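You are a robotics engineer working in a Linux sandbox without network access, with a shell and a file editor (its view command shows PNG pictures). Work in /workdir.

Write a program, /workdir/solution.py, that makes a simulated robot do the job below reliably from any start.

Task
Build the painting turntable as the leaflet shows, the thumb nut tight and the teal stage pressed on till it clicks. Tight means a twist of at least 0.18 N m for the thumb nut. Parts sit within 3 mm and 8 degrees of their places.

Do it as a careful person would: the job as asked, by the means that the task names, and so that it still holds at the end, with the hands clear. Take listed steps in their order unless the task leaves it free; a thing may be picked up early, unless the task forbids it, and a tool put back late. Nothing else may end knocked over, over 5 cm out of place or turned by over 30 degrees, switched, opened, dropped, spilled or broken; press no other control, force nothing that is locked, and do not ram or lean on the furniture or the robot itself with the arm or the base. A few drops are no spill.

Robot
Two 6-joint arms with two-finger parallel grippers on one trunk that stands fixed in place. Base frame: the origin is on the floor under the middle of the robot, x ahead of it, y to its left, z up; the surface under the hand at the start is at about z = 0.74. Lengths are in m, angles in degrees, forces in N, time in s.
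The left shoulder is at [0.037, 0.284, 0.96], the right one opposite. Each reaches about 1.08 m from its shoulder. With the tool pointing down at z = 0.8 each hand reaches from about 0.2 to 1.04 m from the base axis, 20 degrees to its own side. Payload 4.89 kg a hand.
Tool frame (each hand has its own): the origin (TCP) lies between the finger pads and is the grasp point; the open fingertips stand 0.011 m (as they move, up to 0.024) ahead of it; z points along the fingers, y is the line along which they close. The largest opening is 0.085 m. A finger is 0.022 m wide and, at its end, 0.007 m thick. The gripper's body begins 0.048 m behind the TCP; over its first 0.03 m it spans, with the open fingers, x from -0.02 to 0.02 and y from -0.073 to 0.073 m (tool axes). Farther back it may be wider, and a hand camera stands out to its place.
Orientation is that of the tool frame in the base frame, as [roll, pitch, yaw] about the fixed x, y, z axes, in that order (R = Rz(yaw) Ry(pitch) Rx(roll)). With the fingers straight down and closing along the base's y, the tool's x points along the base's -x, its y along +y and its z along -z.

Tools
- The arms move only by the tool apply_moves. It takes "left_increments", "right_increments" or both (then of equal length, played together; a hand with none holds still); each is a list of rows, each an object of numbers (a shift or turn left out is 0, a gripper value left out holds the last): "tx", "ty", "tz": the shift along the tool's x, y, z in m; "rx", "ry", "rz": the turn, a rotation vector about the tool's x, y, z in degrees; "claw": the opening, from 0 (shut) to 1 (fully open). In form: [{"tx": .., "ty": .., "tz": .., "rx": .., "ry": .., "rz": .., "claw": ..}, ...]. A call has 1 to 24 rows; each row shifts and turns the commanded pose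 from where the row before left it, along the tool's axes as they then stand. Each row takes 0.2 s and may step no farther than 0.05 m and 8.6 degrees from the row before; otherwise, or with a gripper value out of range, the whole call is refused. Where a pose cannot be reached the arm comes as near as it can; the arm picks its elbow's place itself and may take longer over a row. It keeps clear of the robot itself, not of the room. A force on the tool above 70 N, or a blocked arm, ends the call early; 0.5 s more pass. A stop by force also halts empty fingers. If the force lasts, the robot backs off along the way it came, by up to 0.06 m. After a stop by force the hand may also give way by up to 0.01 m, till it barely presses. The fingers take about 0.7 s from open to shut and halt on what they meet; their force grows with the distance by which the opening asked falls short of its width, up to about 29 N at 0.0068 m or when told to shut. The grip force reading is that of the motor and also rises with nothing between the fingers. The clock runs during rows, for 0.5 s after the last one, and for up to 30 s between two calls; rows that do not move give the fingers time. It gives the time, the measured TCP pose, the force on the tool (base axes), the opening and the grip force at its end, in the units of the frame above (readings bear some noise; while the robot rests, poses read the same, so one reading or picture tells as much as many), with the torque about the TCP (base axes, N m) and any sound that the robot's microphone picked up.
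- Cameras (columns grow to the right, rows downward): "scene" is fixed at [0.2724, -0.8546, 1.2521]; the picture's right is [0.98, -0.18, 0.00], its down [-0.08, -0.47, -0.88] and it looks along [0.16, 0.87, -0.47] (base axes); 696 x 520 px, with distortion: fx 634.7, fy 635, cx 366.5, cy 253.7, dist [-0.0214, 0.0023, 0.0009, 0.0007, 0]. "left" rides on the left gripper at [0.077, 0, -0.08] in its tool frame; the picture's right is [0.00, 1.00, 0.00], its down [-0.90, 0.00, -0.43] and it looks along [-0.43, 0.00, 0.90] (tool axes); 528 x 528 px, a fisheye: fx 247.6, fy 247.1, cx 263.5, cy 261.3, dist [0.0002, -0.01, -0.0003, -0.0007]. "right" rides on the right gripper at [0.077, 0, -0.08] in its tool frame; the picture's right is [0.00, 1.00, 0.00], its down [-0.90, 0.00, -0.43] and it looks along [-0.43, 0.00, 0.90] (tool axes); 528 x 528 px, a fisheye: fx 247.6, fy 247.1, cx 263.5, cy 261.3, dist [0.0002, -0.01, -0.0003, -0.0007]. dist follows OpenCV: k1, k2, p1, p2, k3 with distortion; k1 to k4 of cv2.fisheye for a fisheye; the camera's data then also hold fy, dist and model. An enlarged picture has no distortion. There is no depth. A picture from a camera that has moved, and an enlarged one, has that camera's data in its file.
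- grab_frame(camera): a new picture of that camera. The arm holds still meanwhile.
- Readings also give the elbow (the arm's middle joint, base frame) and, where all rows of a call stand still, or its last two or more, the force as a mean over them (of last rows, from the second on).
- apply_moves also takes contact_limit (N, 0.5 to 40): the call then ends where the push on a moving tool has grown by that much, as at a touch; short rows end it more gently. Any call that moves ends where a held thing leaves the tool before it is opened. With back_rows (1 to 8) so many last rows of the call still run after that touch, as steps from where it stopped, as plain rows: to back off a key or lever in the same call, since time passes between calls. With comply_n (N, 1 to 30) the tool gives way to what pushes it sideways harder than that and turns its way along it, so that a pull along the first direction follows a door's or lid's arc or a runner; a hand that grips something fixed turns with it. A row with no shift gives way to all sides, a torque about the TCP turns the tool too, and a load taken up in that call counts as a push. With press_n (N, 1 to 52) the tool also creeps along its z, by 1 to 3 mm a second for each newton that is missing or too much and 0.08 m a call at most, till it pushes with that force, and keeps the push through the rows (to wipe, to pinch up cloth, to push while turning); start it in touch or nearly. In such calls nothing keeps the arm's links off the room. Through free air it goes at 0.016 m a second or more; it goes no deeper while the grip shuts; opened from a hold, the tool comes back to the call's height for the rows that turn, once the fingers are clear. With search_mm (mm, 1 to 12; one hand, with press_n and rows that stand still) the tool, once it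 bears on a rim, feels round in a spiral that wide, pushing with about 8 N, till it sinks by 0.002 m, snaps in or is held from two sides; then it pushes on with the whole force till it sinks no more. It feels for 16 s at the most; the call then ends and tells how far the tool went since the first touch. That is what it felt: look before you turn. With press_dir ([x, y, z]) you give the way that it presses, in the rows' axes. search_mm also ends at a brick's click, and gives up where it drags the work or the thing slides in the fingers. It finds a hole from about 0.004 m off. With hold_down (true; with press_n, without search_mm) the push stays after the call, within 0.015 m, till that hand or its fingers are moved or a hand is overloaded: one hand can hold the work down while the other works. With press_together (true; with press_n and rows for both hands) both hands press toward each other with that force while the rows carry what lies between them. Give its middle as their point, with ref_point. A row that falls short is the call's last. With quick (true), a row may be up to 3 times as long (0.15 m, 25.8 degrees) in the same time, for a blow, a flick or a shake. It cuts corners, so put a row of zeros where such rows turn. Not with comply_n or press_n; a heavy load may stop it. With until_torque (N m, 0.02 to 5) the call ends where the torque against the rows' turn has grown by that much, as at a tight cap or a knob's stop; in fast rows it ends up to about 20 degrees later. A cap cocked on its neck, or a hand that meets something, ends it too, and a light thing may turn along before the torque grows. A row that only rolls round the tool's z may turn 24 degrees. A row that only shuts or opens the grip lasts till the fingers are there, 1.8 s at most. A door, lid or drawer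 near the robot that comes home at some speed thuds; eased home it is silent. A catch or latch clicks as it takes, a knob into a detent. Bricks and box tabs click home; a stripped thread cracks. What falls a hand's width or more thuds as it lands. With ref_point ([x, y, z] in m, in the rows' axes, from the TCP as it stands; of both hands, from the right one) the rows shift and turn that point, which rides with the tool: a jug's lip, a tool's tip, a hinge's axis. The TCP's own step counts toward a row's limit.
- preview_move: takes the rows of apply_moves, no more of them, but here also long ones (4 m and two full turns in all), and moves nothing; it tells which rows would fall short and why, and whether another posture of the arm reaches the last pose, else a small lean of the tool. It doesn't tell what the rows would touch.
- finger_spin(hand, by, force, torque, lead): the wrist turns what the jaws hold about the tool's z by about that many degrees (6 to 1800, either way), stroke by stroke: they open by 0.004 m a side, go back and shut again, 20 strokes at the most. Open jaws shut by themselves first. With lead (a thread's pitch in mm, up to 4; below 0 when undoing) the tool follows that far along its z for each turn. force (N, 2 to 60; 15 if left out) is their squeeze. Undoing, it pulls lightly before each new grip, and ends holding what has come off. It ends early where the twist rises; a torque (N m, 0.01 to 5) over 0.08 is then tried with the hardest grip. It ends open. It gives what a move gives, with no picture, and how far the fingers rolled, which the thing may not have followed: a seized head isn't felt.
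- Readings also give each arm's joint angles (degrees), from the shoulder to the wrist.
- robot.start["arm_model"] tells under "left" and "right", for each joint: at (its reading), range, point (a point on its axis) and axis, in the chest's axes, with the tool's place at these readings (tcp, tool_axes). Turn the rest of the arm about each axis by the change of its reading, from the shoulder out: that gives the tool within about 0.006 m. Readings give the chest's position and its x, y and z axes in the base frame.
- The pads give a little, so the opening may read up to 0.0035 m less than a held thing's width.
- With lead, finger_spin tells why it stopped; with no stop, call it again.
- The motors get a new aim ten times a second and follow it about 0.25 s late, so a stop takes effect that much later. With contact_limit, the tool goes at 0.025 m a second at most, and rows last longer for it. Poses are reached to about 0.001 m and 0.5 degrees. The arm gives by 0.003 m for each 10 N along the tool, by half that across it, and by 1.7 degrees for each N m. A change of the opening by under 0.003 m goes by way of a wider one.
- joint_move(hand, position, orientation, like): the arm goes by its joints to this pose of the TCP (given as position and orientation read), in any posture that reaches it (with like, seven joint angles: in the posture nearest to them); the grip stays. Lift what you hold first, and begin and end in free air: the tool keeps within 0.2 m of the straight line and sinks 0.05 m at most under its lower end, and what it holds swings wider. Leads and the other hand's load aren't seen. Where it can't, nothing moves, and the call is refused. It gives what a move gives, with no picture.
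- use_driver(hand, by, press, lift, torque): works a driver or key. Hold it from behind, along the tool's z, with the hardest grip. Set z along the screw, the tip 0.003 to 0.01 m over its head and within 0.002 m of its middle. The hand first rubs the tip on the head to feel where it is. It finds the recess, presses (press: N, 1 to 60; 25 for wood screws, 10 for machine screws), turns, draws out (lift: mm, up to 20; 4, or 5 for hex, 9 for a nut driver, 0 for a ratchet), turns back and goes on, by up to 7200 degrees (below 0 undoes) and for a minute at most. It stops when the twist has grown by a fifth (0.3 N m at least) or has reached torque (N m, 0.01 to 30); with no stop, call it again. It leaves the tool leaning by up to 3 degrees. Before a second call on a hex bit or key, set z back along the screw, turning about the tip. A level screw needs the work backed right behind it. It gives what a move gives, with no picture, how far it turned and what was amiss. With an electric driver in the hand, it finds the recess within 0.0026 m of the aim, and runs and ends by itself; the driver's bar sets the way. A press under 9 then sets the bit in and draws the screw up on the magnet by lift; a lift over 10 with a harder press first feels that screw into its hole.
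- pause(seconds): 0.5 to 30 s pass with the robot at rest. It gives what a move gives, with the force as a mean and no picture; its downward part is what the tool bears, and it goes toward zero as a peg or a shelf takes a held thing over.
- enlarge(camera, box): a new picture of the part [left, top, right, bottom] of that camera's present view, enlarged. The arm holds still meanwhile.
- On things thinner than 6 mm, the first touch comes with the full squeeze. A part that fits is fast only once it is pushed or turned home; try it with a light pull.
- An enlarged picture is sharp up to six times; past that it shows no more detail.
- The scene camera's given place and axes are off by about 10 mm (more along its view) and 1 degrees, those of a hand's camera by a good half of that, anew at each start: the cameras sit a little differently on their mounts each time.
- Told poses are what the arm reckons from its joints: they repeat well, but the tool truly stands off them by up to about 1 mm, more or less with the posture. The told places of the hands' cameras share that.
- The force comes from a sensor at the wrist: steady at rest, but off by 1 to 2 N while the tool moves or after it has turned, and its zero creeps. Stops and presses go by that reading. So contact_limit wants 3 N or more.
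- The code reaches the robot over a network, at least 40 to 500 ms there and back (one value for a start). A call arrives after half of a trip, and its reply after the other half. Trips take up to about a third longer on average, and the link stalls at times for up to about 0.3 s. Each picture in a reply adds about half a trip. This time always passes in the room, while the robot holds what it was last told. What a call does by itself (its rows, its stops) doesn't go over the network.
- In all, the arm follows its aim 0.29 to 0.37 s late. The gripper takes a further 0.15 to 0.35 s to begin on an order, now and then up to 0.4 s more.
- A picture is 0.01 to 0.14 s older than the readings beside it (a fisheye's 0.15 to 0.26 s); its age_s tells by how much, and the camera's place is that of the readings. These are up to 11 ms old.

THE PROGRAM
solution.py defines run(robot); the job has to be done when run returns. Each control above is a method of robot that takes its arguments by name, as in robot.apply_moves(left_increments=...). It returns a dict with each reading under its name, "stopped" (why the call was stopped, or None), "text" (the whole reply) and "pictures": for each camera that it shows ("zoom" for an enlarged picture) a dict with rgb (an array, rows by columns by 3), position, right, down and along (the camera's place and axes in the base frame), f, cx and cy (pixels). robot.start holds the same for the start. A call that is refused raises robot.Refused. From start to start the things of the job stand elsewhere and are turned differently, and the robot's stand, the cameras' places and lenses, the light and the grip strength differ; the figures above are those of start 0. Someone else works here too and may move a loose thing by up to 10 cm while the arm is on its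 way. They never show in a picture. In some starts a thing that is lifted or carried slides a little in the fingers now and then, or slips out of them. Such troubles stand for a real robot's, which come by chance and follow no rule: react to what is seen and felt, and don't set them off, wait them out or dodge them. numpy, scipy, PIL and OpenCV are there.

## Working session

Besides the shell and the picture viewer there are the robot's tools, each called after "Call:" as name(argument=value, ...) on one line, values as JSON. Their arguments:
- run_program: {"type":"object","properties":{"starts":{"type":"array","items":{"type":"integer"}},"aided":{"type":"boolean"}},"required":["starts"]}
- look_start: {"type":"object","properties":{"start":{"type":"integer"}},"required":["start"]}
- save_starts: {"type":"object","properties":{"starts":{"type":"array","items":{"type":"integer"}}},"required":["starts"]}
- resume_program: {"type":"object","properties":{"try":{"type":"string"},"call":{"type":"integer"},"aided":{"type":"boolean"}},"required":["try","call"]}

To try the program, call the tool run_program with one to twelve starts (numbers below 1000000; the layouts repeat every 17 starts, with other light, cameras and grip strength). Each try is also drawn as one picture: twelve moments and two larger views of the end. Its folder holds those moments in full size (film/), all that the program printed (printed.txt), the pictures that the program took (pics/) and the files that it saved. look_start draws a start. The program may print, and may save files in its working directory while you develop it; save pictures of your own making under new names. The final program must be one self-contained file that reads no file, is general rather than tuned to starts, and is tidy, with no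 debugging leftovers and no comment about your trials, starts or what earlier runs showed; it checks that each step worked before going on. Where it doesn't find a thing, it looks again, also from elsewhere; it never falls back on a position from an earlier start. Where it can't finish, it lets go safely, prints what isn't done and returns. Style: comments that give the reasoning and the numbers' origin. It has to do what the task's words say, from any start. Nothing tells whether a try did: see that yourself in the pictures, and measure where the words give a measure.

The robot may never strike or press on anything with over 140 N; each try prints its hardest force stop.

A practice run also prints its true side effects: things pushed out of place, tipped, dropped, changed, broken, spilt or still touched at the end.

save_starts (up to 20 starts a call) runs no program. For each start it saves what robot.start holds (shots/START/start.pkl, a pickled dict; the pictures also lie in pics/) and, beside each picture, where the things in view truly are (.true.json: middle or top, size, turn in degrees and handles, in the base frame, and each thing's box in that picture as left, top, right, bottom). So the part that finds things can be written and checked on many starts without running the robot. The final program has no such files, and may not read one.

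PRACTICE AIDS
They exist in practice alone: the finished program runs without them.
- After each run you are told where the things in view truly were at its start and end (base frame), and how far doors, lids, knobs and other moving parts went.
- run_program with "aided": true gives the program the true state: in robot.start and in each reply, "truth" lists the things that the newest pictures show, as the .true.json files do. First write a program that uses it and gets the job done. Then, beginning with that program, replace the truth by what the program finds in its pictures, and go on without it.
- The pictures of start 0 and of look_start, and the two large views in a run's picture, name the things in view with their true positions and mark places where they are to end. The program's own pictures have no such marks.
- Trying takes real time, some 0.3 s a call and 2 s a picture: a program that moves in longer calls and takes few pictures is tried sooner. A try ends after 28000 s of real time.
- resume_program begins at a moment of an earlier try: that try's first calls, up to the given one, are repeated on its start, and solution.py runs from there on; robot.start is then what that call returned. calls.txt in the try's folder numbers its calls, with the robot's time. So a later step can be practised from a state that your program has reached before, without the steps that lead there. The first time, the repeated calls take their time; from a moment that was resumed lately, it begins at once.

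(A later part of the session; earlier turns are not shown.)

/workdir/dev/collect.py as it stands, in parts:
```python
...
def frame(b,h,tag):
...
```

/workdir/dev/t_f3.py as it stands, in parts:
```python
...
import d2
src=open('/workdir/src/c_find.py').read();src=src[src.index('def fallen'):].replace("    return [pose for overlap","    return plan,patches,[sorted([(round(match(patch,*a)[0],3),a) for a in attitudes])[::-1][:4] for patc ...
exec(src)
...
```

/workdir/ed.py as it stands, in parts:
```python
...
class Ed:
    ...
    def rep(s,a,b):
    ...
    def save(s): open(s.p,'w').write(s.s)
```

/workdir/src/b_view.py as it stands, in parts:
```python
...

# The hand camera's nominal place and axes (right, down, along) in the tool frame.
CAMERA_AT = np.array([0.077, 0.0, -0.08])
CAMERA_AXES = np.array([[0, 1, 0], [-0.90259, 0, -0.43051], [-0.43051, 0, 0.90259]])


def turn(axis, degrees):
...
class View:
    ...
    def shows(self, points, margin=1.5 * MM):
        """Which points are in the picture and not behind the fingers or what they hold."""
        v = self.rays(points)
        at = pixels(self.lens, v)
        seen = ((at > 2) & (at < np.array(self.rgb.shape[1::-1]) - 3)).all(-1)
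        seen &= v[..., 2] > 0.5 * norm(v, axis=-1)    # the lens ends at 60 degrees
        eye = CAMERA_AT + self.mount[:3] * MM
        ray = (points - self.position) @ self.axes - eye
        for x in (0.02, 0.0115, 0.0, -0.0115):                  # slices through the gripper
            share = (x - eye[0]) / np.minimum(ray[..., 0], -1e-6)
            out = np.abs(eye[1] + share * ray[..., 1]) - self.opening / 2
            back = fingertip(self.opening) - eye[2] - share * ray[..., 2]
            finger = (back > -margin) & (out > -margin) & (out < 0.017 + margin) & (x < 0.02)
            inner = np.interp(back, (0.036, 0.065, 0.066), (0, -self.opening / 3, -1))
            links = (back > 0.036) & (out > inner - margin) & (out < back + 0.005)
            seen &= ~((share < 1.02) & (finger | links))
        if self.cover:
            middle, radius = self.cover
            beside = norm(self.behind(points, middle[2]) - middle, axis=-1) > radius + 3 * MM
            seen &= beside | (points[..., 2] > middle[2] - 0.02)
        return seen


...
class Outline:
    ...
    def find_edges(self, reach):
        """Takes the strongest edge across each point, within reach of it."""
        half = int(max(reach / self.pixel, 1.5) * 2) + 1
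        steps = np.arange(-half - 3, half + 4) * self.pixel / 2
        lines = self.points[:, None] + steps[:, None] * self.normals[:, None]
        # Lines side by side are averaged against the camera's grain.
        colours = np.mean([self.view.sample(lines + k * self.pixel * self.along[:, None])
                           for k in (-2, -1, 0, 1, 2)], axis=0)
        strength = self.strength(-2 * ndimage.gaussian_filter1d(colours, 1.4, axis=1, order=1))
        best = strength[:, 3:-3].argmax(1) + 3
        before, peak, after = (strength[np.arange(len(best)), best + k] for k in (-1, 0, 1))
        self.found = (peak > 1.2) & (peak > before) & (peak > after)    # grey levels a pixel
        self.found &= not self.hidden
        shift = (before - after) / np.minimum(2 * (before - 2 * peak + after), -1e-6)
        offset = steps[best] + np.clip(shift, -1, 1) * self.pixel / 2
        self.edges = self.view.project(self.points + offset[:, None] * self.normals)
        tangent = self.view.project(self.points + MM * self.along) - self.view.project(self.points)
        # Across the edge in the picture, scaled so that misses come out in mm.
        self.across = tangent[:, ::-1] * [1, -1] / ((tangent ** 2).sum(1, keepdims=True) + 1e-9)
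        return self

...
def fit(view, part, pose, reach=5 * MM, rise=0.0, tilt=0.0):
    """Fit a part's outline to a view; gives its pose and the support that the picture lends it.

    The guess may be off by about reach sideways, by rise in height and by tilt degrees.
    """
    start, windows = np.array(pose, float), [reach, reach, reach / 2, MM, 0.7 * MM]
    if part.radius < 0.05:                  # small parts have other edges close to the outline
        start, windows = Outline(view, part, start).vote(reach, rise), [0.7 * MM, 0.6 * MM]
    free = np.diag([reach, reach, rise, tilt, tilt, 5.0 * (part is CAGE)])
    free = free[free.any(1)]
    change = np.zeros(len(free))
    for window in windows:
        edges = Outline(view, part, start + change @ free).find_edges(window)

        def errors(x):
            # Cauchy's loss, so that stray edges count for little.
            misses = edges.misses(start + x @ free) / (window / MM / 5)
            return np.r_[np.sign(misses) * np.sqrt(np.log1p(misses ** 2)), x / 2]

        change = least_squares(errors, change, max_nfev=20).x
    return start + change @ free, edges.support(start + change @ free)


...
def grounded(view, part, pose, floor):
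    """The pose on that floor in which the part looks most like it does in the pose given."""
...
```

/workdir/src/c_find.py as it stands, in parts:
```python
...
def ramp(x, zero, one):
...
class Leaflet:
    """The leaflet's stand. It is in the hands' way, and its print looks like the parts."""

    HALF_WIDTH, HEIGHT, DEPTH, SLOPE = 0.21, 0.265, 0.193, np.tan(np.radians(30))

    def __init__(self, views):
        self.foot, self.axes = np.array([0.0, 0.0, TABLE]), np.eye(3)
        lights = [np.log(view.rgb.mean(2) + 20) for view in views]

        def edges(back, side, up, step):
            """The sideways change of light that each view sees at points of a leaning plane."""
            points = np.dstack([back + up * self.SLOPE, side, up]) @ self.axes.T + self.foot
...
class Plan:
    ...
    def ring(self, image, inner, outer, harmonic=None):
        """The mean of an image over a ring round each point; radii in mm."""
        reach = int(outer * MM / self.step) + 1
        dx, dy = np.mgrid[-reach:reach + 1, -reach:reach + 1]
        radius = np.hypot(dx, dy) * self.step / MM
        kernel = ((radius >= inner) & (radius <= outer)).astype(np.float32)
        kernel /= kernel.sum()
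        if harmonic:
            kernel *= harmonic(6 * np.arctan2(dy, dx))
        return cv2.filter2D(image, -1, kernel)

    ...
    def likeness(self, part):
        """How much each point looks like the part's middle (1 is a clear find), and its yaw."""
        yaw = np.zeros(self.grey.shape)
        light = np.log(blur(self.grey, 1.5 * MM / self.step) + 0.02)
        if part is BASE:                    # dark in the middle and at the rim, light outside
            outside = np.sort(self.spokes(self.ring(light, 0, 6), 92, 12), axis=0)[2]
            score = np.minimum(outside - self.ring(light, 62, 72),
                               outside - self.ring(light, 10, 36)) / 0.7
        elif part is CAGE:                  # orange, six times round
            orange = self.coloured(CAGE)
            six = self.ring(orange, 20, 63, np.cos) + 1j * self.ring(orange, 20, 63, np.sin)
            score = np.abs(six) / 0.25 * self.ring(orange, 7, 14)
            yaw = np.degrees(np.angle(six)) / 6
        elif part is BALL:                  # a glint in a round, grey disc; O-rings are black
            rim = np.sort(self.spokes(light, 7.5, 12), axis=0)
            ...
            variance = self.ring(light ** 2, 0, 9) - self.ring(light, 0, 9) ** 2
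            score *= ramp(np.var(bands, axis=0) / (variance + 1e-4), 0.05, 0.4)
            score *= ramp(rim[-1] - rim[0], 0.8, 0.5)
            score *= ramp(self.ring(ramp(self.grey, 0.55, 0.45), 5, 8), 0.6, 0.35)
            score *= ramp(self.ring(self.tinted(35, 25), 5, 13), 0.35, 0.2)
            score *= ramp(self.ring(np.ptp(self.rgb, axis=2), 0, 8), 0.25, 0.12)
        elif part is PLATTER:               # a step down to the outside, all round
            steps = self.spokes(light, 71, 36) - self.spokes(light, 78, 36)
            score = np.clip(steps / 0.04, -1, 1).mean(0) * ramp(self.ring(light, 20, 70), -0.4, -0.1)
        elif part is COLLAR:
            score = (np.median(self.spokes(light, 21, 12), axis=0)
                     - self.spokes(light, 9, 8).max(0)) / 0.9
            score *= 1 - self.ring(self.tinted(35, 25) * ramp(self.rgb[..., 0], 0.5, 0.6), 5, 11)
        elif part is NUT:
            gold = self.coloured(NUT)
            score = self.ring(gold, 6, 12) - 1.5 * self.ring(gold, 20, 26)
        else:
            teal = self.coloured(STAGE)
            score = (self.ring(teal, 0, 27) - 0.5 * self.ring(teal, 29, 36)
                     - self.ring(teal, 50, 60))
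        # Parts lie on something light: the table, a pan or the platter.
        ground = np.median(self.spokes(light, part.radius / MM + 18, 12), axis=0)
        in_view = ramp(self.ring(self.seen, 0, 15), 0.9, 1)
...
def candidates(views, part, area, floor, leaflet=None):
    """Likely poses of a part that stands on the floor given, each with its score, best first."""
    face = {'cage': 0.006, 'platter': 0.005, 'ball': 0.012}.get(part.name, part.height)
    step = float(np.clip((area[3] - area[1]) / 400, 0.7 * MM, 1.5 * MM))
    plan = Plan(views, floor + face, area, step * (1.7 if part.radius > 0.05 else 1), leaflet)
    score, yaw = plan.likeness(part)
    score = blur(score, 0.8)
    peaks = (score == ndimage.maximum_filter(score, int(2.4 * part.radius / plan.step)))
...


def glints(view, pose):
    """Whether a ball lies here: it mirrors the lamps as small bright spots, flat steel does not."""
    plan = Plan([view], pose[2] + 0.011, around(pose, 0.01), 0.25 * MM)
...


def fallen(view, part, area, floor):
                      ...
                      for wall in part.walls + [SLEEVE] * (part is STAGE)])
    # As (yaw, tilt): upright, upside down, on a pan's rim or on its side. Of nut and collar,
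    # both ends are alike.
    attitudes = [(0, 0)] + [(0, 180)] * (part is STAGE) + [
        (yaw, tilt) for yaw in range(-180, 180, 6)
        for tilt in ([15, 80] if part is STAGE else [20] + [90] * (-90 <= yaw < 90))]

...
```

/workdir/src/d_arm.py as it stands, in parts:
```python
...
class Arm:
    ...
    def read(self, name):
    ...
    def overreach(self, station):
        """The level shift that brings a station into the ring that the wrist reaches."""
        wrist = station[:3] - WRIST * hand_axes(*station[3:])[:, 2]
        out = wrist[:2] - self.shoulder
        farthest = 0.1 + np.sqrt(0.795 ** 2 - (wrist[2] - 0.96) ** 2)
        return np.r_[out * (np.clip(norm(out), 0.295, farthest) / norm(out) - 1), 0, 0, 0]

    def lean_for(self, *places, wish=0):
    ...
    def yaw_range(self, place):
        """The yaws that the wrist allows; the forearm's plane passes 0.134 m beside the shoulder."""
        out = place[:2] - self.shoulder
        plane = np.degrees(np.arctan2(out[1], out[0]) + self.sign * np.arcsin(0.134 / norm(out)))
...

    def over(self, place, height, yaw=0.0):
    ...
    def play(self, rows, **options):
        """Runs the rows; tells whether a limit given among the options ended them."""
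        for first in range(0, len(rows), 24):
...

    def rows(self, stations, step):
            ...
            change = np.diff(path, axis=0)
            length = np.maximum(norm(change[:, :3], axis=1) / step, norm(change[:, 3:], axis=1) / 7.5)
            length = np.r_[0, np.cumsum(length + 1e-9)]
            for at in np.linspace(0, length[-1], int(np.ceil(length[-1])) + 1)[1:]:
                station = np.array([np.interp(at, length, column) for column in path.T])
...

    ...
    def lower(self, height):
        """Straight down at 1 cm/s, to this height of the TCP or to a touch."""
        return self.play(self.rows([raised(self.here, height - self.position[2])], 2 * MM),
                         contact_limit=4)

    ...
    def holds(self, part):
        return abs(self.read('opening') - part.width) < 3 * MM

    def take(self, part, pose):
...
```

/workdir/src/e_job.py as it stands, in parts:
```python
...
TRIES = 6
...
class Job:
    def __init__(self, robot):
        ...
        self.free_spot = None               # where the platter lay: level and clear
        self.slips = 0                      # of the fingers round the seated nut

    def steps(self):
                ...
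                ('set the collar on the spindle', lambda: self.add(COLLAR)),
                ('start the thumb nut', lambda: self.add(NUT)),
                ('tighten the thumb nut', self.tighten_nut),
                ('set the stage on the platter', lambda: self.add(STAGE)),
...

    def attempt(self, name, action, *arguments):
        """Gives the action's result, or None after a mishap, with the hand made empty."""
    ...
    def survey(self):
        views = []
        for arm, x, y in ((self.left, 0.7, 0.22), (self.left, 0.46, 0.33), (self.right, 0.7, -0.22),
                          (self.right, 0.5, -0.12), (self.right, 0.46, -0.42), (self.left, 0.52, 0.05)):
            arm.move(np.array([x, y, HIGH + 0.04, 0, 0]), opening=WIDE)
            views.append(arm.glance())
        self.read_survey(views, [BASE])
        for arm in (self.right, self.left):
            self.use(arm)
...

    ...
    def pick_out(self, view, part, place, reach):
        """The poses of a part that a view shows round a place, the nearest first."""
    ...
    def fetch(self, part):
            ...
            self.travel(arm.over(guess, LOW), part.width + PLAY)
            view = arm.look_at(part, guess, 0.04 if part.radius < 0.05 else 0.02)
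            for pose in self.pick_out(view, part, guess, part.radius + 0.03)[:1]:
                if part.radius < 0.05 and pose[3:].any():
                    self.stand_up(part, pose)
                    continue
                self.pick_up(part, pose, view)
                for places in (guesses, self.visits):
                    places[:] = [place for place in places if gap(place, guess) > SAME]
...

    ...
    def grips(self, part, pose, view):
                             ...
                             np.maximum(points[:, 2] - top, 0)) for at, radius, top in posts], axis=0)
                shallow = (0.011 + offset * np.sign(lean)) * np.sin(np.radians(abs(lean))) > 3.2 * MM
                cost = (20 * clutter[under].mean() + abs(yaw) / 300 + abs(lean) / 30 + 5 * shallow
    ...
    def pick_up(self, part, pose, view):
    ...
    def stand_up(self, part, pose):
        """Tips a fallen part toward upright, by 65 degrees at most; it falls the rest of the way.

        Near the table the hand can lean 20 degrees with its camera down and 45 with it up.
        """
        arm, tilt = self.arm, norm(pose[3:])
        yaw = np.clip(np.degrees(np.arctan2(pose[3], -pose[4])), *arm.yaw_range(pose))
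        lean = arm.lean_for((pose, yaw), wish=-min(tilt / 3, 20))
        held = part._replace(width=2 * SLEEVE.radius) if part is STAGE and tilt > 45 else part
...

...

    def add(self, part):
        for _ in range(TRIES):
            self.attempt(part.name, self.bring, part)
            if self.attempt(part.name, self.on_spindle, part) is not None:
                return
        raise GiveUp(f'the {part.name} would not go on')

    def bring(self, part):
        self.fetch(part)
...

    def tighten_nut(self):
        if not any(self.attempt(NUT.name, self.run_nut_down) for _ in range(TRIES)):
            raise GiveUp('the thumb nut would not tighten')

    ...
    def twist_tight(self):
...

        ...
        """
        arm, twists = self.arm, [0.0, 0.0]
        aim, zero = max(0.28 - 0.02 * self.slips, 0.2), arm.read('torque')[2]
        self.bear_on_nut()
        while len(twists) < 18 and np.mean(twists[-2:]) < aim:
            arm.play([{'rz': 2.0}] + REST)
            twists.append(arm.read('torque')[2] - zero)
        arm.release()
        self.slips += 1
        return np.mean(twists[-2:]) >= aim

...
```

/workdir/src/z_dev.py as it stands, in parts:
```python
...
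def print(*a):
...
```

```bash
cd /workdir; echo == 39; awk -F'[][ ]' '$2>=385 && $2<=470' runs/019_start39/trace.txt | cut -c1-170 | grep -v "fingers\|align\|   stop" | head -40; echo == 48;  awk -F'[][ ]' '$2>=400 && $2<=450' runs/019_start48/trace.txt | cut -c1-170 | grep -v "fingers\|align\|   stop" | head -16; echo == 46;  awk -F'[][ ]' '$2>=352 && $2<=450' runs/019_start46/trace.txt | cut -c1-170 | grep -v "fingers\|align\|   stop" | head -34
```

```text
== 39
[385 650]   fit measure_closely thumb nut  sup 1.00 [ 527.6 -264.9  740.1]  d [ 0.5 -0.  -1.9] err [-0.4 -0.9  0.1] tilt 180
[387 654] lower False short -0.2 F [ 0.1 -0.3 -0.1] 
[392 668]   fit watch_base platter  sup 1.00 [ 505.3 -149.4  773.1]  d [0.  0.2 0.1] err [ 0.3 -0.4  0.6] tilt 0
[393 668]   fit watch_load thumb nut  sup 1.00 [ 506.4 -149.6  845.5]  d [ 0.2 -0.   0.2] err [-0.6 -0.6  0.5] tilt 180
[398 675] lower True short 2.3 F [ 0.  -0.9 -0.6] load-axis [ 0.1 -0.1  7.3]
[405 694]   fit watch_base platter  sup 1.00 [ 505.1 -149.5  773. ]  d [-0.2 -0.1 -0. ] err [ 0.1 -0.5  0.5] tilt 0
[406 694]   fit on_spindle thumb nut  sup 0.97 [ 505.7 -149.6  799.4]  d [ 0.5 -0.1 -4.1] err [-0.3 -0.6 -0.6] tilt 179
[406 694] on_spindle thumb nut 0.7994203247569335
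[409 697]   fit watch_base platter  sup 1.00 [ 504.9 -149.6  773. ]  d [-0.2 -0.1  0. ] err [-0.1 -0.6  0.5] tilt 0
[410 697]   fit on_spindle thumb nut  sup 0.97 [ 505.4 -149.7  799.5]  d [ 0.5 -0.1 -4. ] err [-0.6 -0.7 -0.5] tilt 179
[410 697] on_spindle thumb nut 0.799481416670938
[413 704]   fit run_nut_down thumb nut  sup 0.99 [ 505.3 -149.6  799.3]  d [ 0.4  0.  -5.7] err [-0.7 -0.6 -0.7] tilt 179
[417 712]   roll 8 False T [-0.15, 0.14, -0.01] F [0.1 0.6 5. ] j7 -104.0 op 27.599999999999998
[419 716]   roll 6 False T [-0.09, -0.16, 0.0] F [-1.   0.6 -0.9] j7 -152.1 op 37.699999999999996
[420 716]   fit run_nut_down thumb nut  sup 0.97 [ 506.  -149.8  799.7]  d [ 0.7 -0.2  0.4] err [-0.  -0.8 -0.3] tilt 179
[424 722]   roll 8 False T [-0.07, 0.24, -0.01] F [ 1.1 -0.3  3. ] j7 -103.9 op 27.599999999999998
[426 725]   roll 6 False T [0.09, 0.04, 0.03] F [ 0.2 -0.7  0.4] j7 -151.8 op 37.699999999999996
[427 725]   fit run_nut_down thumb nut  sup 0.98 [ 506.  -150.1  800. ]  d [-0.  -0.2  0.3] err [-0.  -1.1 -0. ] tilt 179
[431 731]   roll 8 False T [-0.15, 0.22, -0.02] F [-0.6  0.3  5.8] j7 -104.3 op 28.1
[433 735]   roll 6 False T [0.04, -0.03, -0.02] F [-0.1 -0.4  0.3] j7 -152.2 op 38.0
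[434 735]   fit run_nut_down thumb nut  sup 0.99 [ 505.9 -150.   799.6]  d [-0.1  0.  -0.4] err [-0.1 -0.  -0.4] tilt 179
[438 740]   roll 8 False T [-0.16, 0.17, -0.02] F [0.  0.1 5.1] j7 -104.2 op 27.3
[440 744]   roll 6 False T [0.01, 0.03, 0.01] F [ 0.2  0.  -0.2] j7 -152.0 op 37.699999999999996
[441 744]   fit run_nut_down thumb nut  sup 0.96 [ 505.5 -150.2  799.6]  d [-0.4 -0.2  0. ] err [-0.5 -0.2 -0.4] tilt 179
[445 750]   roll 8 False T [-0.13, 0.3, -0.01] F [0.4 0.2 5.3] j7 -104.1 op 28.1
[447 753]   roll 6 False T [0.05, 0.17, 0.01] F [ 1.1 -0.4  0. ] j7 -152.2 op 38.0
[448 753]   fit run_nut_down thumb nut  sup 0.95 [ 505.4 -150.2  799.5]  d [-0.1  0.  -0.1] err [-0.6 -0.2 -0.5] tilt 179
[452 759]   roll 8 False T [-0.12, 0.25, -0.02] F [1.1 0.4 3. ] j7 -104.0 op 27.599999999999998
[454 762]   roll 6 False T [-0.04, -0.03, -0.01] F [-0.2  0.1 -0.2] j7 -151.7 op 37.699999999999996
[455 762]   fit run_nut_down thumb nut  sup 0.94 [ 505.2 -150.2  799.2]  d [-0.2 -0.1 -0.2] err [-0.8 -0.2 -0.8] tilt 179
[459 768]   roll 8 False T [-0.11, 0.22, -0.02] F [-0.2  3.9  2.8] j7 -104.1 op 27.599999999999998
[461 772]   roll 6 False T [0.03, 0.01, 0.01] F [ 0.1 -0.2  0.1] j7 -152.3 op 38.0
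[462 772]   fit run_nut_down thumb nut  sup 0.98 [ 505.6 -150.3  799.6]  d [ 0.4 -0.   0.3] err [-0.4 -0.3 -0.4] tilt 179
[467 778]   roll 8 False T [-0.25, 0.18, -0.02] F [0.3 1.5 3.4] j7 -104.0 op 28.1
[469 782]   roll 6 False T [-0.07, 0.01, 0.01] F [-0.1  0.5  0. ] j7 -151.5 op 38.0
[470 782]   fit run_nut_down thumb nut  sup 0.98 [ 505.6 -150.4  799.8]  d [-0.  -0.1  0.3] err [-0.4 -0.4 -0.2] tilt 180
== 48
[400 662]   fit measure_closely thumb nut  sup 1.00 [546.5 -96.6 777.5]  d [ 0.5  0.1 -0.5] err [ 0.5 -0.6 -0.5] tilt 180
[402 666] lower False short -0.5 F [-0.3  0.2  0.1] 
[406 676]   fit watch_base platter  sup 0.99 [570.5 -62.6 772.9]  d [ 0.3  0.  -0.1] err [0.5 0.4 0.4] tilt 0
[407 676]   fit watch_load thumb nut  sup 0.97 [570.3 -62.4 843.8]  d [-0.4  0.4 -0.6] err [ 0.3  0.6 -0.2] tilt 180
[412 682] lower False short -0.4 F [ 0.9  1.2 -0.6] load-axis [-0.   0.1  4.6]
[419 701]   fit watch_base platter  sup 1.00 [570.1 -62.8 772.9]  d [-0.4 -0.2 -0.1] err [0.1 0.2 0.4] tilt 0
[420 701]   fit on_spindle thumb nut  sup 0.99 [570.4 -61.8 799.2]  d [ 0.3  1.  -4.3] err [ 0.4  0.2 -0.8] tilt 179
[420 701] on_spindle thumb nut 0.7991949061506687
[423 704]   fit watch_base platter  sup 1.00 [570.1 -62.7 773. ]  d [ 0.   0.1 -0. ] err [0.1 0.3 0.5] tilt 0
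[424 704]   fit on_spindle thumb nut  sup 0.99 [570.4 -61.8 799.1]  d [ 0.3  0.9 -4.4] err [ 0.4  0.2 -0.9] tilt 179
[424 704] on_spindle thumb nut 0.7991197845407656
[427 711]   fit run_nut_down thumb nut  sup 0.98 [570.4 -61.6 799.2]  d [ 0.3  1.  -5.8] err [ 0.4  0.4 -0.8] tilt 179
[431 720]   roll 8 False T [-0.1, 0.02, 0.0] F [-0.3 -2.4  4.5] j7 -104.1 op 27.599999999999998
[433 724]   roll 6 False T [-0.03, 0.0, -0.01] F [ 0.   0.3 -0.7] j7 -152.0 op 37.6
[434 724]   fit run_nut_down thumb nut  sup 0.96 [570.9 -61.1 799.3]  d [0.5 0.5 0.1] err [-0.1  0.9 -0.7] tilt 179
[438 730]   roll 8 False T [-0.04, 0.09, 0.01] F [0.6 0.  3.2] j7 -103.9 op 27.2
== 46
[352 580] !! thumb nut: DROP r 320 z 754 tilt 20
[357 587]   fit watch_base platter  sup 1.00 [602.7 -85.7 773.1]  d [ 0.  -0.1  0.1] err [-0.3  0.3  0.6] tilt 0
[358 587]   fit on_spindle thumb nut  sup 0.05 [607.  -90.9 795.1]  d [ 4.3 -5.2 -8.4] err [167.  270.1  47.1] tilt 20
[358 587] on_spindle thumb nut None
[360 590]   fit pick_out thumb nut sc 1.00 sup 0.46 [ 440.  -361.6  746.8]  d [-1.2  0.4  4.8] err [-0.  -0.6 -1.2] tilt 20
[362 592]   fit pick_out thumb nut sc 1.00 sup 0.67 [ 440.1 -361.4  748.6]  d [-1.2  0.1  6.6] err [ 0.1 -0.4  0.6] tilt 20
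[364 594]   fit pick_out thumb nut sc 1.00 sup 0.47 [ 439.9 -361.1  745.9]  d [-1.5  0.1  3.9] err [-0.1 -0.1 -2.1] tilt 20
[364 594] stand_up thumb nut [ 438.2 -361.3  746.7] [-0. 20. -0.]
[367 609] lower False short 0.5 F [-0.4 -0.8  2.9] 
[372 624] lower False short 0.1 F [-0.2 -0.1 -0.4] load-axis [  25.3 -277.2  -56.8]
[377 632]   fit pick_out thumb nut sc 1.00 sup 0.66 [ 630.9 -364.3  737.1]  d [ 1.3 -0.6 -4.9] err [ 1.9 -1.3 -6.9] tilt 0
[379 634]   fit pick_out thumb nut sc 1.00 sup 0.95 [ 629.5 -363.   742.9]  d [ 0.7 -0.4  0.9] err [ 0.5 -0.  -1.1] tilt 0
[379 634] grips right thumb nut [(0, 0, 0), (20, 0, 0), (40, 0, 0)]
[382 640]   fit measure_closely thumb nut  sup 0.99 [ 629.  -363.2  743.6]  d [-0.9 -0.2  1.6] err [-0.  -0.2 -0.4] tilt 0
[384 644] lower False short 0.6 F [-0.2  0.1 -0.3] 
[389 655]   fit watch_base platter  sup 1.00 [602.9 -85.7 773. ]  d [ 0.1  0.1 -0. ] err [-0.1  0.3  0.5] tilt 0
[390 655]   fit watch_load thumb nut  sup 0.98 [603.5 -86.1 842.3]  d [-0.2 -0.  -0.3] err [ 0.5 -0.1 -0.7] tilt 0
[397 664] lower True short 2.0 F [-0.1  0.   0.5] load-axis [-0.1  0.2  7. ]
[404 683]   fit watch_base platter  sup 1.00 [602.7 -85.9 773. ]  d [-0.2 -0.2  0. ] err [0.7 0.1 0.5] tilt 0
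[405 683]   fit on_spindle thumb nut  sup 0.99 [602.5 -85.4 805.4]  d [-0.2  0.5  1.9] err [ 0.5 -0.4 -0.6] tilt 0
[405 683] on_spindle thumb nut 0.8054295837939356
[408 686]   fit watch_base platter  sup 1.00 [602.6 -85.8 773.1]  d [-0.2  0.1  0.1] err [0.6 0.2 0.6] tilt 0
[409 686]   fit on_spindle thumb nut  sup 0.99 [602.5 -85.3 805.2]  d [-0.1  0.5  1.7] err [ 0.5 -0.3 -0.8] tilt 0
[409 686] on_spindle thumb nut 0.8051988382493593
[412 693]   fit run_nut_down thumb nut  sup 0.98 [602.2 -85.4 805.6]  d [-0.4  0.5  0.6] err [ 0.2 -0.4 -0.4] tilt 0
[416 702]   roll 16 False T [1.08, -2.39, 0.1] F [-13.7  -4.8  15.4] j7 148.2 op 27.2
[418 708]   roll 17 False T [0.02, 0.03, -0.03] F [ 0.2 -0.2 -0.5] j7 -152.0 op 37.3
[419 708]   fit run_nut_down thumb nut  sup 0.99 [602.4 -85.3 804.9]  d [ 0.2  0.  -0.7] err [ 0.4 -0.3 -0.1] tilt 0
[424 716]   roll 16 False T [1.06, -2.41, 0.08] F [-13.9  -4.7  15.5] j7 148.0 op 27.2
[426 722]   roll 17 False T [0.0, -0.02, -0.02] F [-0.1 -0.1  0.3] j7 -151.7 op 37.3
[427 722]   fit run_nut_down thumb nut  sup 0.99 [602.5 -85.5 803.9]  d [ 0.1 -0.2 -1. ] err [ 0.5 -0.5 -0.1] tilt 0
[432 730]   roll 16 False T [1.16, -2.46, 0.09] F [-13.9  -5.2  14.8] j7 148.0 op 27.2
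[434 736]   roll 17 False T [0.07, -0.06, 0.0] F [-0.3 -0.5 -0.1] j7 -151.8 op 37.3
[435 736]   fit run_nut_down thumb nut  sup 0.99 [602.5 -85.6 802.7]  d [-0.  -0.1 -1.1] err [ 0.5 -0.6 -0.3] tilt 0
```

```bash
cd /workdir && for a in "49 529 580" "42 544 665" "46 530 600"; do set -- $a; echo == $1; awk -F'[][ ]' -v a=$2 -v b=$3 '$2>=a && $2<=b' runs/019_start$1/trace.txt | grep -v "watch_base\|on_spindle\|align\|fingers [1-9]" | grep -B1 "stand_up\|fingers 0" | grep -v "^--" | cut -c1-150; done
```

```text
== 49
[541 896]   fit pick_out stage sc 0.89 sup 0.29 [ 342.2 -293.9  742.6]  d [1.2 0.7 0.6] err [-4.8  1.1 -1.4] tilt 180
[541 896] stand_up stage [ 348.5 -295.   790. ] [  -0. -180.   -0.]
[544 905] lower False short -0.6 F [-0.5 -0.1  0.1] 
[545 907] fingers 0.0 -> 41.8 F [-0.2 -0.2  0.3] T 0.01 z 795.5 G 28.8
[558 933]   fit pick_out stage sc 0.89 sup 0.27 [ 467.1 -249.6  742.9]  d [0.9 0.1 0.9] err [-5.9  0.4 -1.1] tilt 180
[558 933] stand_up stage [ 473.7 -250.3  790. ] [  -0. -180.   -0.]
[561 943] lower False short 0.7 F [ 0.  -0.1 -0.2] 
[562 945] fingers 0.0 -> 40.3 F [-0.2 -0.5  2. ] T 0.01 z 795.6 G 28.2
[573 961]   fit pick_out stage sc 0.89 sup 0.29 [ 467.3 -249.8  742.5]  d [ 0.9 -0.1  0.5] err [-5.7  0.2 -1.5] tilt 180
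[573 961] stand_up stage [ 473.6 -250.6  790. ] [  -0. -180.   -0.]
[576 971] lower False short -0.0 F [ 0.1 -0.1 -0.1] 
[577 972] fingers 0.0 -> 40.3 F [0.3 0.  0.6] T 0.03 z 794.9 G 28.9
== 42
[556 1153]   fit pick_out stage sc 0.87 sup 0.31 [344.4  78.1 744.2]  d [0.9 2.  2.2] err [-8.6  3.1  4.2] tilt 180
[556 1153] stand_up stage [352.4  75.7 790. ] [  -0. -180.   -0.]
[559 1164] lower True short 2.2 F [ 0.1 -0.1  2. ] 
[560 1167] fingers 0.0 -> 42.0 F [ 0.9 -0.2  2.8] T 0.02 z 797.6 G 30.7
[573 1198]   fit pick_out stage sc 0.78 sup 0.16 [ 437.7 -301.5  740.7]  d [-2.8  1.8 -1.3] err [-11.3  -0.5  -4.3] tilt 80
[573 1198] stand_up stage [ 451.1 -324.4  763.5] [-79.6  -8.4  -0. ]
[576 1212] lower False short -0.3 F [-0.1  0.6 -0.6] 
[577 1215] fingers 0.0 -> 41.3 F [-0.4  0.4 -0.8] T 0.02 z 782.4 G 30.4
[593 1254] lower False short 0.4 F [-0.1  0.2  0.1] 
[594 1256] fingers 0.0 -> 55.6 F [ 0.  -0.4  0.1] T -0.01 z 796.5 G 30.6
[597 1265] fingers 0.0 -> 0.0 F [0.3 0.1 0.6] T -0.02 z 893.2 G 24.9
[626 1316]   fit pick_out stage sc 0.88 sup 0.24 [ 402.6 -168.9  745.1]  d [-0.1  0.2  3.1] err [-8.4  0.1 -0.9] tilt 165
[626 1316] stand_up stage [ 432.7 -156.6  763.7] [ 40.  -69.3  -0. ]
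[629 1329] lower False short 0.2 F [-0.8 -0.1  0.1] 
[630 1331] fingers 0.0 -> 41.6 F [-0.8  2.5 10.2] T 0.01 z 786.2 G 30.8
[643 1364]   fit pick_out stage sc 0.79 sup 0.19 [ 427.2 -285.6  734.8]  d [-1.6  2.6 -7.2] err [-9.8  1.4 -9.2] tilt 79
[643 1364] stand_up stage [ 435.1 -310.9  763.5] [-79.6   8.4  -0. ]
[646 1378] lower False short 0.4 F [ 0.1 -0.1  0.2] 
[647 1381] fingers 0.0 -> 40.3 F [-0.4  0.3  0.3] T 0.01 z 783.0 G 30.5
[658 1400]   fit pick_out stage sc 0.79 sup 0.15 [ 426.9 -286.   745.1]  d [-2.8  2.7  3.1] err [-11.1   2.    1.1] tilt 79
[658 1400] stand_up stage [ 436.2 -311.3  763.5] [-79.6   8.4  -0. ]
[661 1415] lower False short 0.1 F [ 0.2 -0.5  0.4] 
[662 1417] fingers 0.0 -> 40.3 F [-0.1 -0.7  0.4] T 0.00 z 782.7 G 31.3
== 46
[556 914]   fit pick_out stage sc 0.87 sup 0.25 [ 558.9 -303.1  746.9]  d [-0.7 -1.1  4.9] err [-9.1 -0.1  2.9] tilt 180
[556 914] stand_up stage [ 568.  -302.5  790. ] [  -0. -180.   -0.]
[559 924] lower False short -0.2 F [-0.1  0.  -0.4] 
[560 925] fingers 0.0 -> 41.6 F [0.1 0.2 0.1] T -0.02 z 794.8 G 42.9
[573 951]   fit pick_out stage sc 0.79 sup 0.15 [ 623.1 -384.8  742.8]  d [-0.8  2.5  0.8] err [-8.9  1.2 -2.2] tilt 80
[573 951] stand_up stage [ 630.6 -409.8  763.5] [-79.6   8.4  -0. ]
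[576 964] lower False short -0.3 F [0.4 0.3 0. ] 
[577 966] fingers 0.0 -> 40.9 F [0.1 0.1 0.2] T -0.02 z 782.3 G 42.9
[588 982]   fit pick_out stage sc 0.79 sup 0.13 [ 619.3 -384.5  740.9]  d [-0.9  2.2 -1.1] err [-9.7  1.5 -4.1] tilt 80
[588 982] stand_up stage [ 626.8 -409.5  763.5] [-79.6   8.4  -0. ]
[591 994] lower False short 0.1 F [ 0.4  0.3 -0.1] 
[592 996] fingers 0.0 -> 41.2 F [-0.2  0.3  0.2] T 0.00 z 782.5 G 42.6
```

```bash
cd /workdir && rm -rf /tmp/src_019 && cp -r src /tmp/src_019 && cat > src/a_head.py <<'E'
"""Build the painting turntable: cage, six balls, platter, collar, thumb nut, stage.

Every part is round and of known size, so it is found by ring-shaped filters in pictures
flattened onto the table, and measured by fitting its outline in close pictures of the hand
cameras. Those are first calibrated on the circles of the base. Each part is measured anew just
before it is gripped, once more in the fingers, and looked for on the spindle afterwards.

Lengths are in m and angles in degrees, all in the robot's base frame unless said otherwise.
"""
from collections import namedtuple

import cv2
import numpy as np
from numpy.linalg import norm
from scipy import ndimage
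from scipy.optimize import least_squares
from scipy.spatial.transform import Rotation

MM = 0.001
UP = np.array([0.0, 0.0, 1.0])
TABLE = 0.74                        # given with the robot
PAN = TABLE + 4 * MM                # floor of the two parts pans
BENCH = (TABLE + PAN) / 2           # either of the two, where it is not yet known which


class Mishap(Exception):
    """A step went wrong in a way that another try may mend."""


class GiveUp(Exception):
    """The job cannot go on."""


# ------------------------------------------------------------------------------------------
# The parts. Their sizes are as measured with the gripper and in calibrated pictures.
# ------------------------------------------------------------------------------------------

# A round wall of a part: radius (below 0 for a hole), height of its foot and its top, the
# mix of red, green and blue that is higher on the part than beside it (None where that may
# go either way), and its middle.
Wall = namedtuple('Wall', 'radius foot top mix x y', defaults=(None, 0.0, 0.0))
# width: what the fingers grip; tips: height of the fingertips over the part's foot; seat: height
# of that foot in the finished turntable.
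Part = namedtuple('Part', 'name walls radius height width tips seat')

DARK = (-1 / 3, -1 / 3, -1 / 3)
ORANGE = (0.7, 0.0, -0.7)
GOLD = (0.4, 0.4, -0.8)
TEAL = (-0.8, 0.4, 0.4)

SHOULDER = TABLE + 0.0505           # where the 12 mm spindle steps down to its M8 thread
SPINDLE_TIP = TABLE + 0.069
PITCH = 1.25 * MM                   # of an M8 thread
BALL_RADIUS = 9.5 * MM
RACE = 50 * MM                      # radius of the circle on which the balls run
POCKETS = [(RACE * np.cos(a), RACE * np.sin(a)) for a in np.radians(np.arange(0, 360, 60))]

BASE = Part('base', [Wall(0.0409, 0.014, 0.014, DARK), Wall(-0.059, 0.014, 0.014, DARK),
                     Wall(0.075, 0.0057, 0.0128, DARK)],
            radius=0.075, height=0.014, width=None, tips=None, seat=TABLE)
CAGE = Part('cage', [Wall(*ring, ORANGE, *at) for at in POCKETS
                     for ring in ((0.0135, 0.0, 0.008), (-0.0103, 0.0007, 0.0074))],
            radius=0.064, height=0.017, width=0.0295, tips=0.0075, seat=TABLE + 0.014)
BALL = Part('ball', [],
            radius=BALL_RADIUS, height=0.019, width=0.019, tips=0.005, seat=TABLE + 0.014)
PLATTER = Part('platter', [Wall(0.075, 0.002, 0.005)],
               radius=0.075, height=0.017, width=0.032, tips=0.0065, seat=TABLE + 0.033)
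COLLAR = Part('collar', [Wall(0.012, 0.0, 0.009, DARK)],
              radius=0.012, height=0.009, width=0.024, tips=0.002, seat=SHOULDER)
NUT = Part('thumb nut', [Wall(0.0137, 0.0, 0.012, GOLD)],
           radius=0.014, height=0.012, width=0.028, tips=0.003, seat=TABLE + 0.06)
STAGE = Part('stage', [Wall(0.0278, 0.039, 0.048, TEAL)],
             radius=0.028, height=0.048, width=0.056, tips=0.032, seat=TABLE + 0.038)
SLEEVE = Wall(0.021, 0.0, 0.039)    # under the stage's top
SMALL = (BALL, COLLAR, NUT, STAGE)
E
cat > /tmp/e3.py <<'E'
import sys,re; sys.path.insert(0,'/workdir')
from ed import Ed
def small(e):
    e.s=e.s.replace('part.radius < 0.05','part in SMALL').replace('part.radius > 0.05','part not in SMALL');return e
b=small(Ed('b_view.py'))
b.rep('''# The hand camera's nominal place and axes (right, down, along) in the tool frame.
''','''# The hand camera's place and axes (right, down, along) in the tool frame, as given with the robot.
''')
b.rep('''[-0.43051, 0, 0.90259]])
''','''[-0.43051, 0, 0.90259]])
HALF_FINGER = 0.011                 # a finger is 22 mm wide
''')
b.rep('''        for x in (0.02, 0.0115, 0.0, -0.0115):                  # slices through the gripper
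''','''        # Each line of sight is tested where it passes four slices through the gripper. A finger is
        # 36 mm long and up to 17 mm thick; behind it, its links spread out to the gripper's body.
        for x in (0.02, 0.0115, 0.0, -0.0115):
''')
b.rep('''        self.found = (peak > 1.2) & (peak > before) & (peak > after)    # grey levels a pixel
        self.found &= not self.hidden
''','''        # Grain alone makes about one grey level a pixel. A parabola places the peak between steps.
        self.found = (peak > 1.2) & (peak > before) & (peak > after) & (not self.hidden)
''')
b.rep('''    free = np.diag([reach, reach, rise, tilt, tilt, 5.0 * (part is CAGE)])
''','''    free = np.diag([reach, reach, rise, tilt, tilt, 5.0 * (part is CAGE)])  # only its yaw shows
''')
b.save()

c=small(Ed('c_find.py'))
c.rep('''    HALF_WIDTH, HEIGHT, DEPTH, SLOPE''','''    # It carries an A3 sheet, which leans back by 30 degrees.
    HALF_WIDTH, HEIGHT, DEPTH, SLOPE''')
c.rep('''        """The mean of an image over a ring round each point; radii in mm."""''',
'''        """The mean of an image over a ring round each point; radii in mm.

        With a harmonic (sine or cosine), the ring is weighted by six waves of it.
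        """''')
c.rep('''        """How much each point looks like the part's middle (1 is a clear find), and its yaw."""
''','''        """How much each point looks like the part's middle (1 is a clear find), and its yaw.

        The rings lie just inside and outside the part's edges, and each contrast is divided by
        what that part makes against the table.
        """
''')
c.rep('''            score = np.clip(steps / 0.04, -1, 1).mean(0) * ramp(self.ring(light, 20, 70), -0.4, -0.1)
        elif part is COLLAR:
''','''            score = np.clip(steps / 0.04, -1, 1).mean(0)
            score *= ramp(self.ring(light, 20, 70), -0.4, -0.1)
        elif part is COLLAR:                # a dark ring, and not of brass
''')
c.rep('''        elif part is NUT:
''','''        elif part is NUT:                   # a gold ring with no gold round it
''')
c.rep('''        else:
            teal =''','''        else:                               # the stage: a teal disc that stands by itself
            teal =''')
c.rep('''    face = {'cage': 0.006, 'platter': 0.005, 'ball': 0.012}.get(part.name, part.height)
''','''    # The views are flattened at the height of the face that shows from above.
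    face = {CAGE.name: 0.006, PLATTER.name: 0.005, BALL.name: 0.012}.get(part.name, part.height)
''')
c.rep('step * (1.7 if part not in SMALL else 1)','step * (1 if part in SMALL else 1.7)')
c.rep('''    """Whether a ball lies here: it mirrors the lamps as small bright spots, flat steel does not."""''','''    """Whether a ball lies here: unlike the race, it mirrors the lamps as spots under 4 mm wide."""''')
c.save()

d=Ed('d_arm.py')
d.rep('''        """The level shift that brings a station into the ring that the wrist reaches."""
''','''        """The level shift that brings a station into the ring that the wrist reaches.

        By the arm's model, upper arm and forearm span 0.795 m from a joint 0.1 m off the
        shoulder's axis; folded, they keep the wrist 0.295 m from that axis.
        """
''')
d.rep('''        """The yaws that the wrist allows; the forearm's plane passes 0.134 m beside the shoulder."""
''','''        """The yaws that the last joint allows: 152 degrees either way from the forearm's plane,
        which by the arm's model passes 0.134 m beside the shoulder."""
''')
d.rep('''        """Runs the rows; tells whether a limit given among the options ended them."""''','''        """Runs the rows, 24 to a call; tells whether a limit among the options ended them."""''')
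d.rep('''            length = np.maximum(norm(change[:, :3], axis=1) / step, norm(change[:, 3:], axis=1) / 7.5)
''','''            length = np.maximum(norm(change[:, :3], axis=1) / step,
                                norm(change[:, 3:], axis=1) / 7.5)      # a row may turn 8.6 degrees
''')
d.rep('''        """Straight down at 1 cm/s, to this height of the TCP or to a touch."""
''','''        """Straight down at 1 cm/s, to this height of the TCP or to a touch; tells which.

        The force reads up to 2 N off in motion, so a touch is twice that.
        """
''')
d.rep('''        return abs(self.read('opening') - part.width) < 3 * MM
''','''        return abs(self.read('opening') - part.width) < 3 * MM      # the pads give about that much
''')
d.save()

e=small(Ed('e_job.py'))
e.s=e.s.replace('0.011 *','HALF_FINGER *').replace('(0.011 + offset','(HALF_FINGER + offset')
e.rep('''        self.slips = 0                      # of the fingers round the seated nut
''','''        self.twists = 0                     # how often the seated nut has been twisted
''')
e.rep('0.02 * self.slips','0.02 * self.twists').rep('self.slips += 1','self.twists += 1')
e.s=e.s.replace('arm, twists = self.arm','arm, torques = self.arm').replace('len(twists)','len(torques)').replace('(twists[-2:])','(torques[-2:])').replace('  twists.append','  torques.append')
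e.rep("('start the thumb nut', lambda: self.add(NUT))","('start the thumb nut', self.start_nut)")
e.rep('''        views = []
        for arm, x, y in ((self.left, 0.7, 0.22), (self.left, 0.46, 0.33), (self.right, 0.7, -0.22),
                          (self.right, 0.5, -0.12), (self.right, 0.46, -0.42), (self.left, 0.52, 0.05)):
''','''        """Six overlapping views cover the work area; they are read again once calibrated."""
        left, right, views = self.left, self.right, []
        for arm, x, y in ((left, 0.7, 0.22), (left, 0.46, 0.33), (right, 0.7, -0.22),
                          (right, 0.5, -0.12), (right, 0.46, -0.42), (left, 0.52, 0.05)):
''')
e.rep('for arm in (self.right, self.left):','for arm in (right, left):')
e.rep('''                poses.append(pose if part not in SMALL else grounded(view, part, pose, guess[2]))''','''                poses.append(grounded(view, part, pose, guess[2]) if part in SMALL else pose)''')
e.rep('''            for pose in self.pick_out(view, part, guess, part.radius + 0.03)[:1]:
                if part in SMALL and pose[3:].any():
                    self.stand_up(part, pose)
                    continue
                self.pick_up(part, pose, view)
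''','''            poses = self.pick_out(view, part, guess, part.radius + 0.03)
            if poses and part in SMALL and poses[0][3:].any():
                self.stand_up(part, poses[0])
            elif poses:
                self.pick_up(part, poses[0], view)
''')
e.rep('''        """Tips a fallen part toward upright, by 65 degrees at most; it falls the rest of the way.

        Near the table the hand can lean 20 degrees with its camera down and 45 with it up.
        """''','''        """Tips a part over one edge toward upright; upside down, it needs that twice.

        The hand takes it leaning one way and sets it down leaning the other, by 45 degrees at
        most to keep the wrist off the table. The part falls the rest of the way.
        """''')
e.rep('wish=-min(tilt / 3, 20))','wish=-20 * tilt / 90)')
e.rep('''    def add(self, part):
        for _ in range(TRIES):
            self.attempt(part.name, self.bring, part)
            if self.attempt(part.name, self.on_spindle, part) is not None:
                return
''','''    def add(self, part):
        """Puts a part on the spindle; gives the height at which its foot is then seen."""
        for _ in range(TRIES):
            self.attempt(part.name, self.bring, part)
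            height = self.attempt(part.name, self.on_spindle, part)
            if height is not None:
                return height
''')
e.rep('''    def tighten_nut(self):
''','''    def start_nut(self):
        """The thread holds the nut 5 mm above its seat; upside down, the nut slides past it."""
        for _ in range(TRIES):
            height = self.add(NUT)
            if height > NUT.seat + 2 * MM:
                return
            print('thumb nut: it is upside down')
            self.upset.add(NUT.name)
            pose = np.r_[self.axis, height + NUT.height, -180, 0, 0]
            self.attempt(NUT.name, self.stand_up, NUT, pose)
        raise GiveUp('the thread would not take the thumb nut')

    def tighten_nut(self):
''')
e.rep('''            self.add(NUT)
        yaw''','''            self.start_nut()
        yaw''')
e.save()
c=Ed('c_find.py')
c.rep('''    # As (yaw, tilt): upright, upside down, on a pan's rim or on its side. Of nut and collar,
    # both ends are alike.
''','''    # As (yaw, tilt): upright, upside down, on a pan's rim or on its side. The ends of nut and
    # collar look alike; they are taken to lie as the hand lays them down when turning them over.
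''').rep('(-90 <= yaw < 90)','(-135 < yaw < 45)').save()
E
python3 /tmp/e3.py && ./build.sh final && awk 'length>100{print FILENAME":"FNR": "$0}' src/[a-y]_*.py; grep -h "on_spindle thumb nut 0" runs/01[5-9]*/trace.txt | head -0; for f in runs/01[5-9]*/trace.txt; do grep -m1 "on_spindle thumb nut 0" $f; done | awk '{printf "%.1f ", $NF*1000}'; grep -n "0.07497" -r /tmp/src_016 dev/*.py | head -3
```

```text
1385 solution.py
src/e_job.py:299:                              np.maximum(points[:, 2] - top, 0)) for at, radius, top in posts], axis=0)
src/e_job.py:300:                 shallow = (HALF_FINGER + offset * np.sign(lean)) * np.sin(np.radians(abs(lean))) > 3.2 * MM
805.4 805.5 805.5 805.5 804.9 805.4 805.2 805.7 805.0 805.4 805.3 804.9 805.0 805.3 805.4 805.4 805.3 805.2 805.5 805.2 805.2 805.4 805.6 805.3 805.6 805.3 805.1 805.5 799.4 799.6 805.7 805.4 799.1 799.2 806.4 /tmp/src_016/a_head.py:62:PLATTER = Part('platter', [Wall(0.07497, 0.002, 0.005)], 0.075, 0.017, 0.032, 0.0065, TABLE + 0.033)
```

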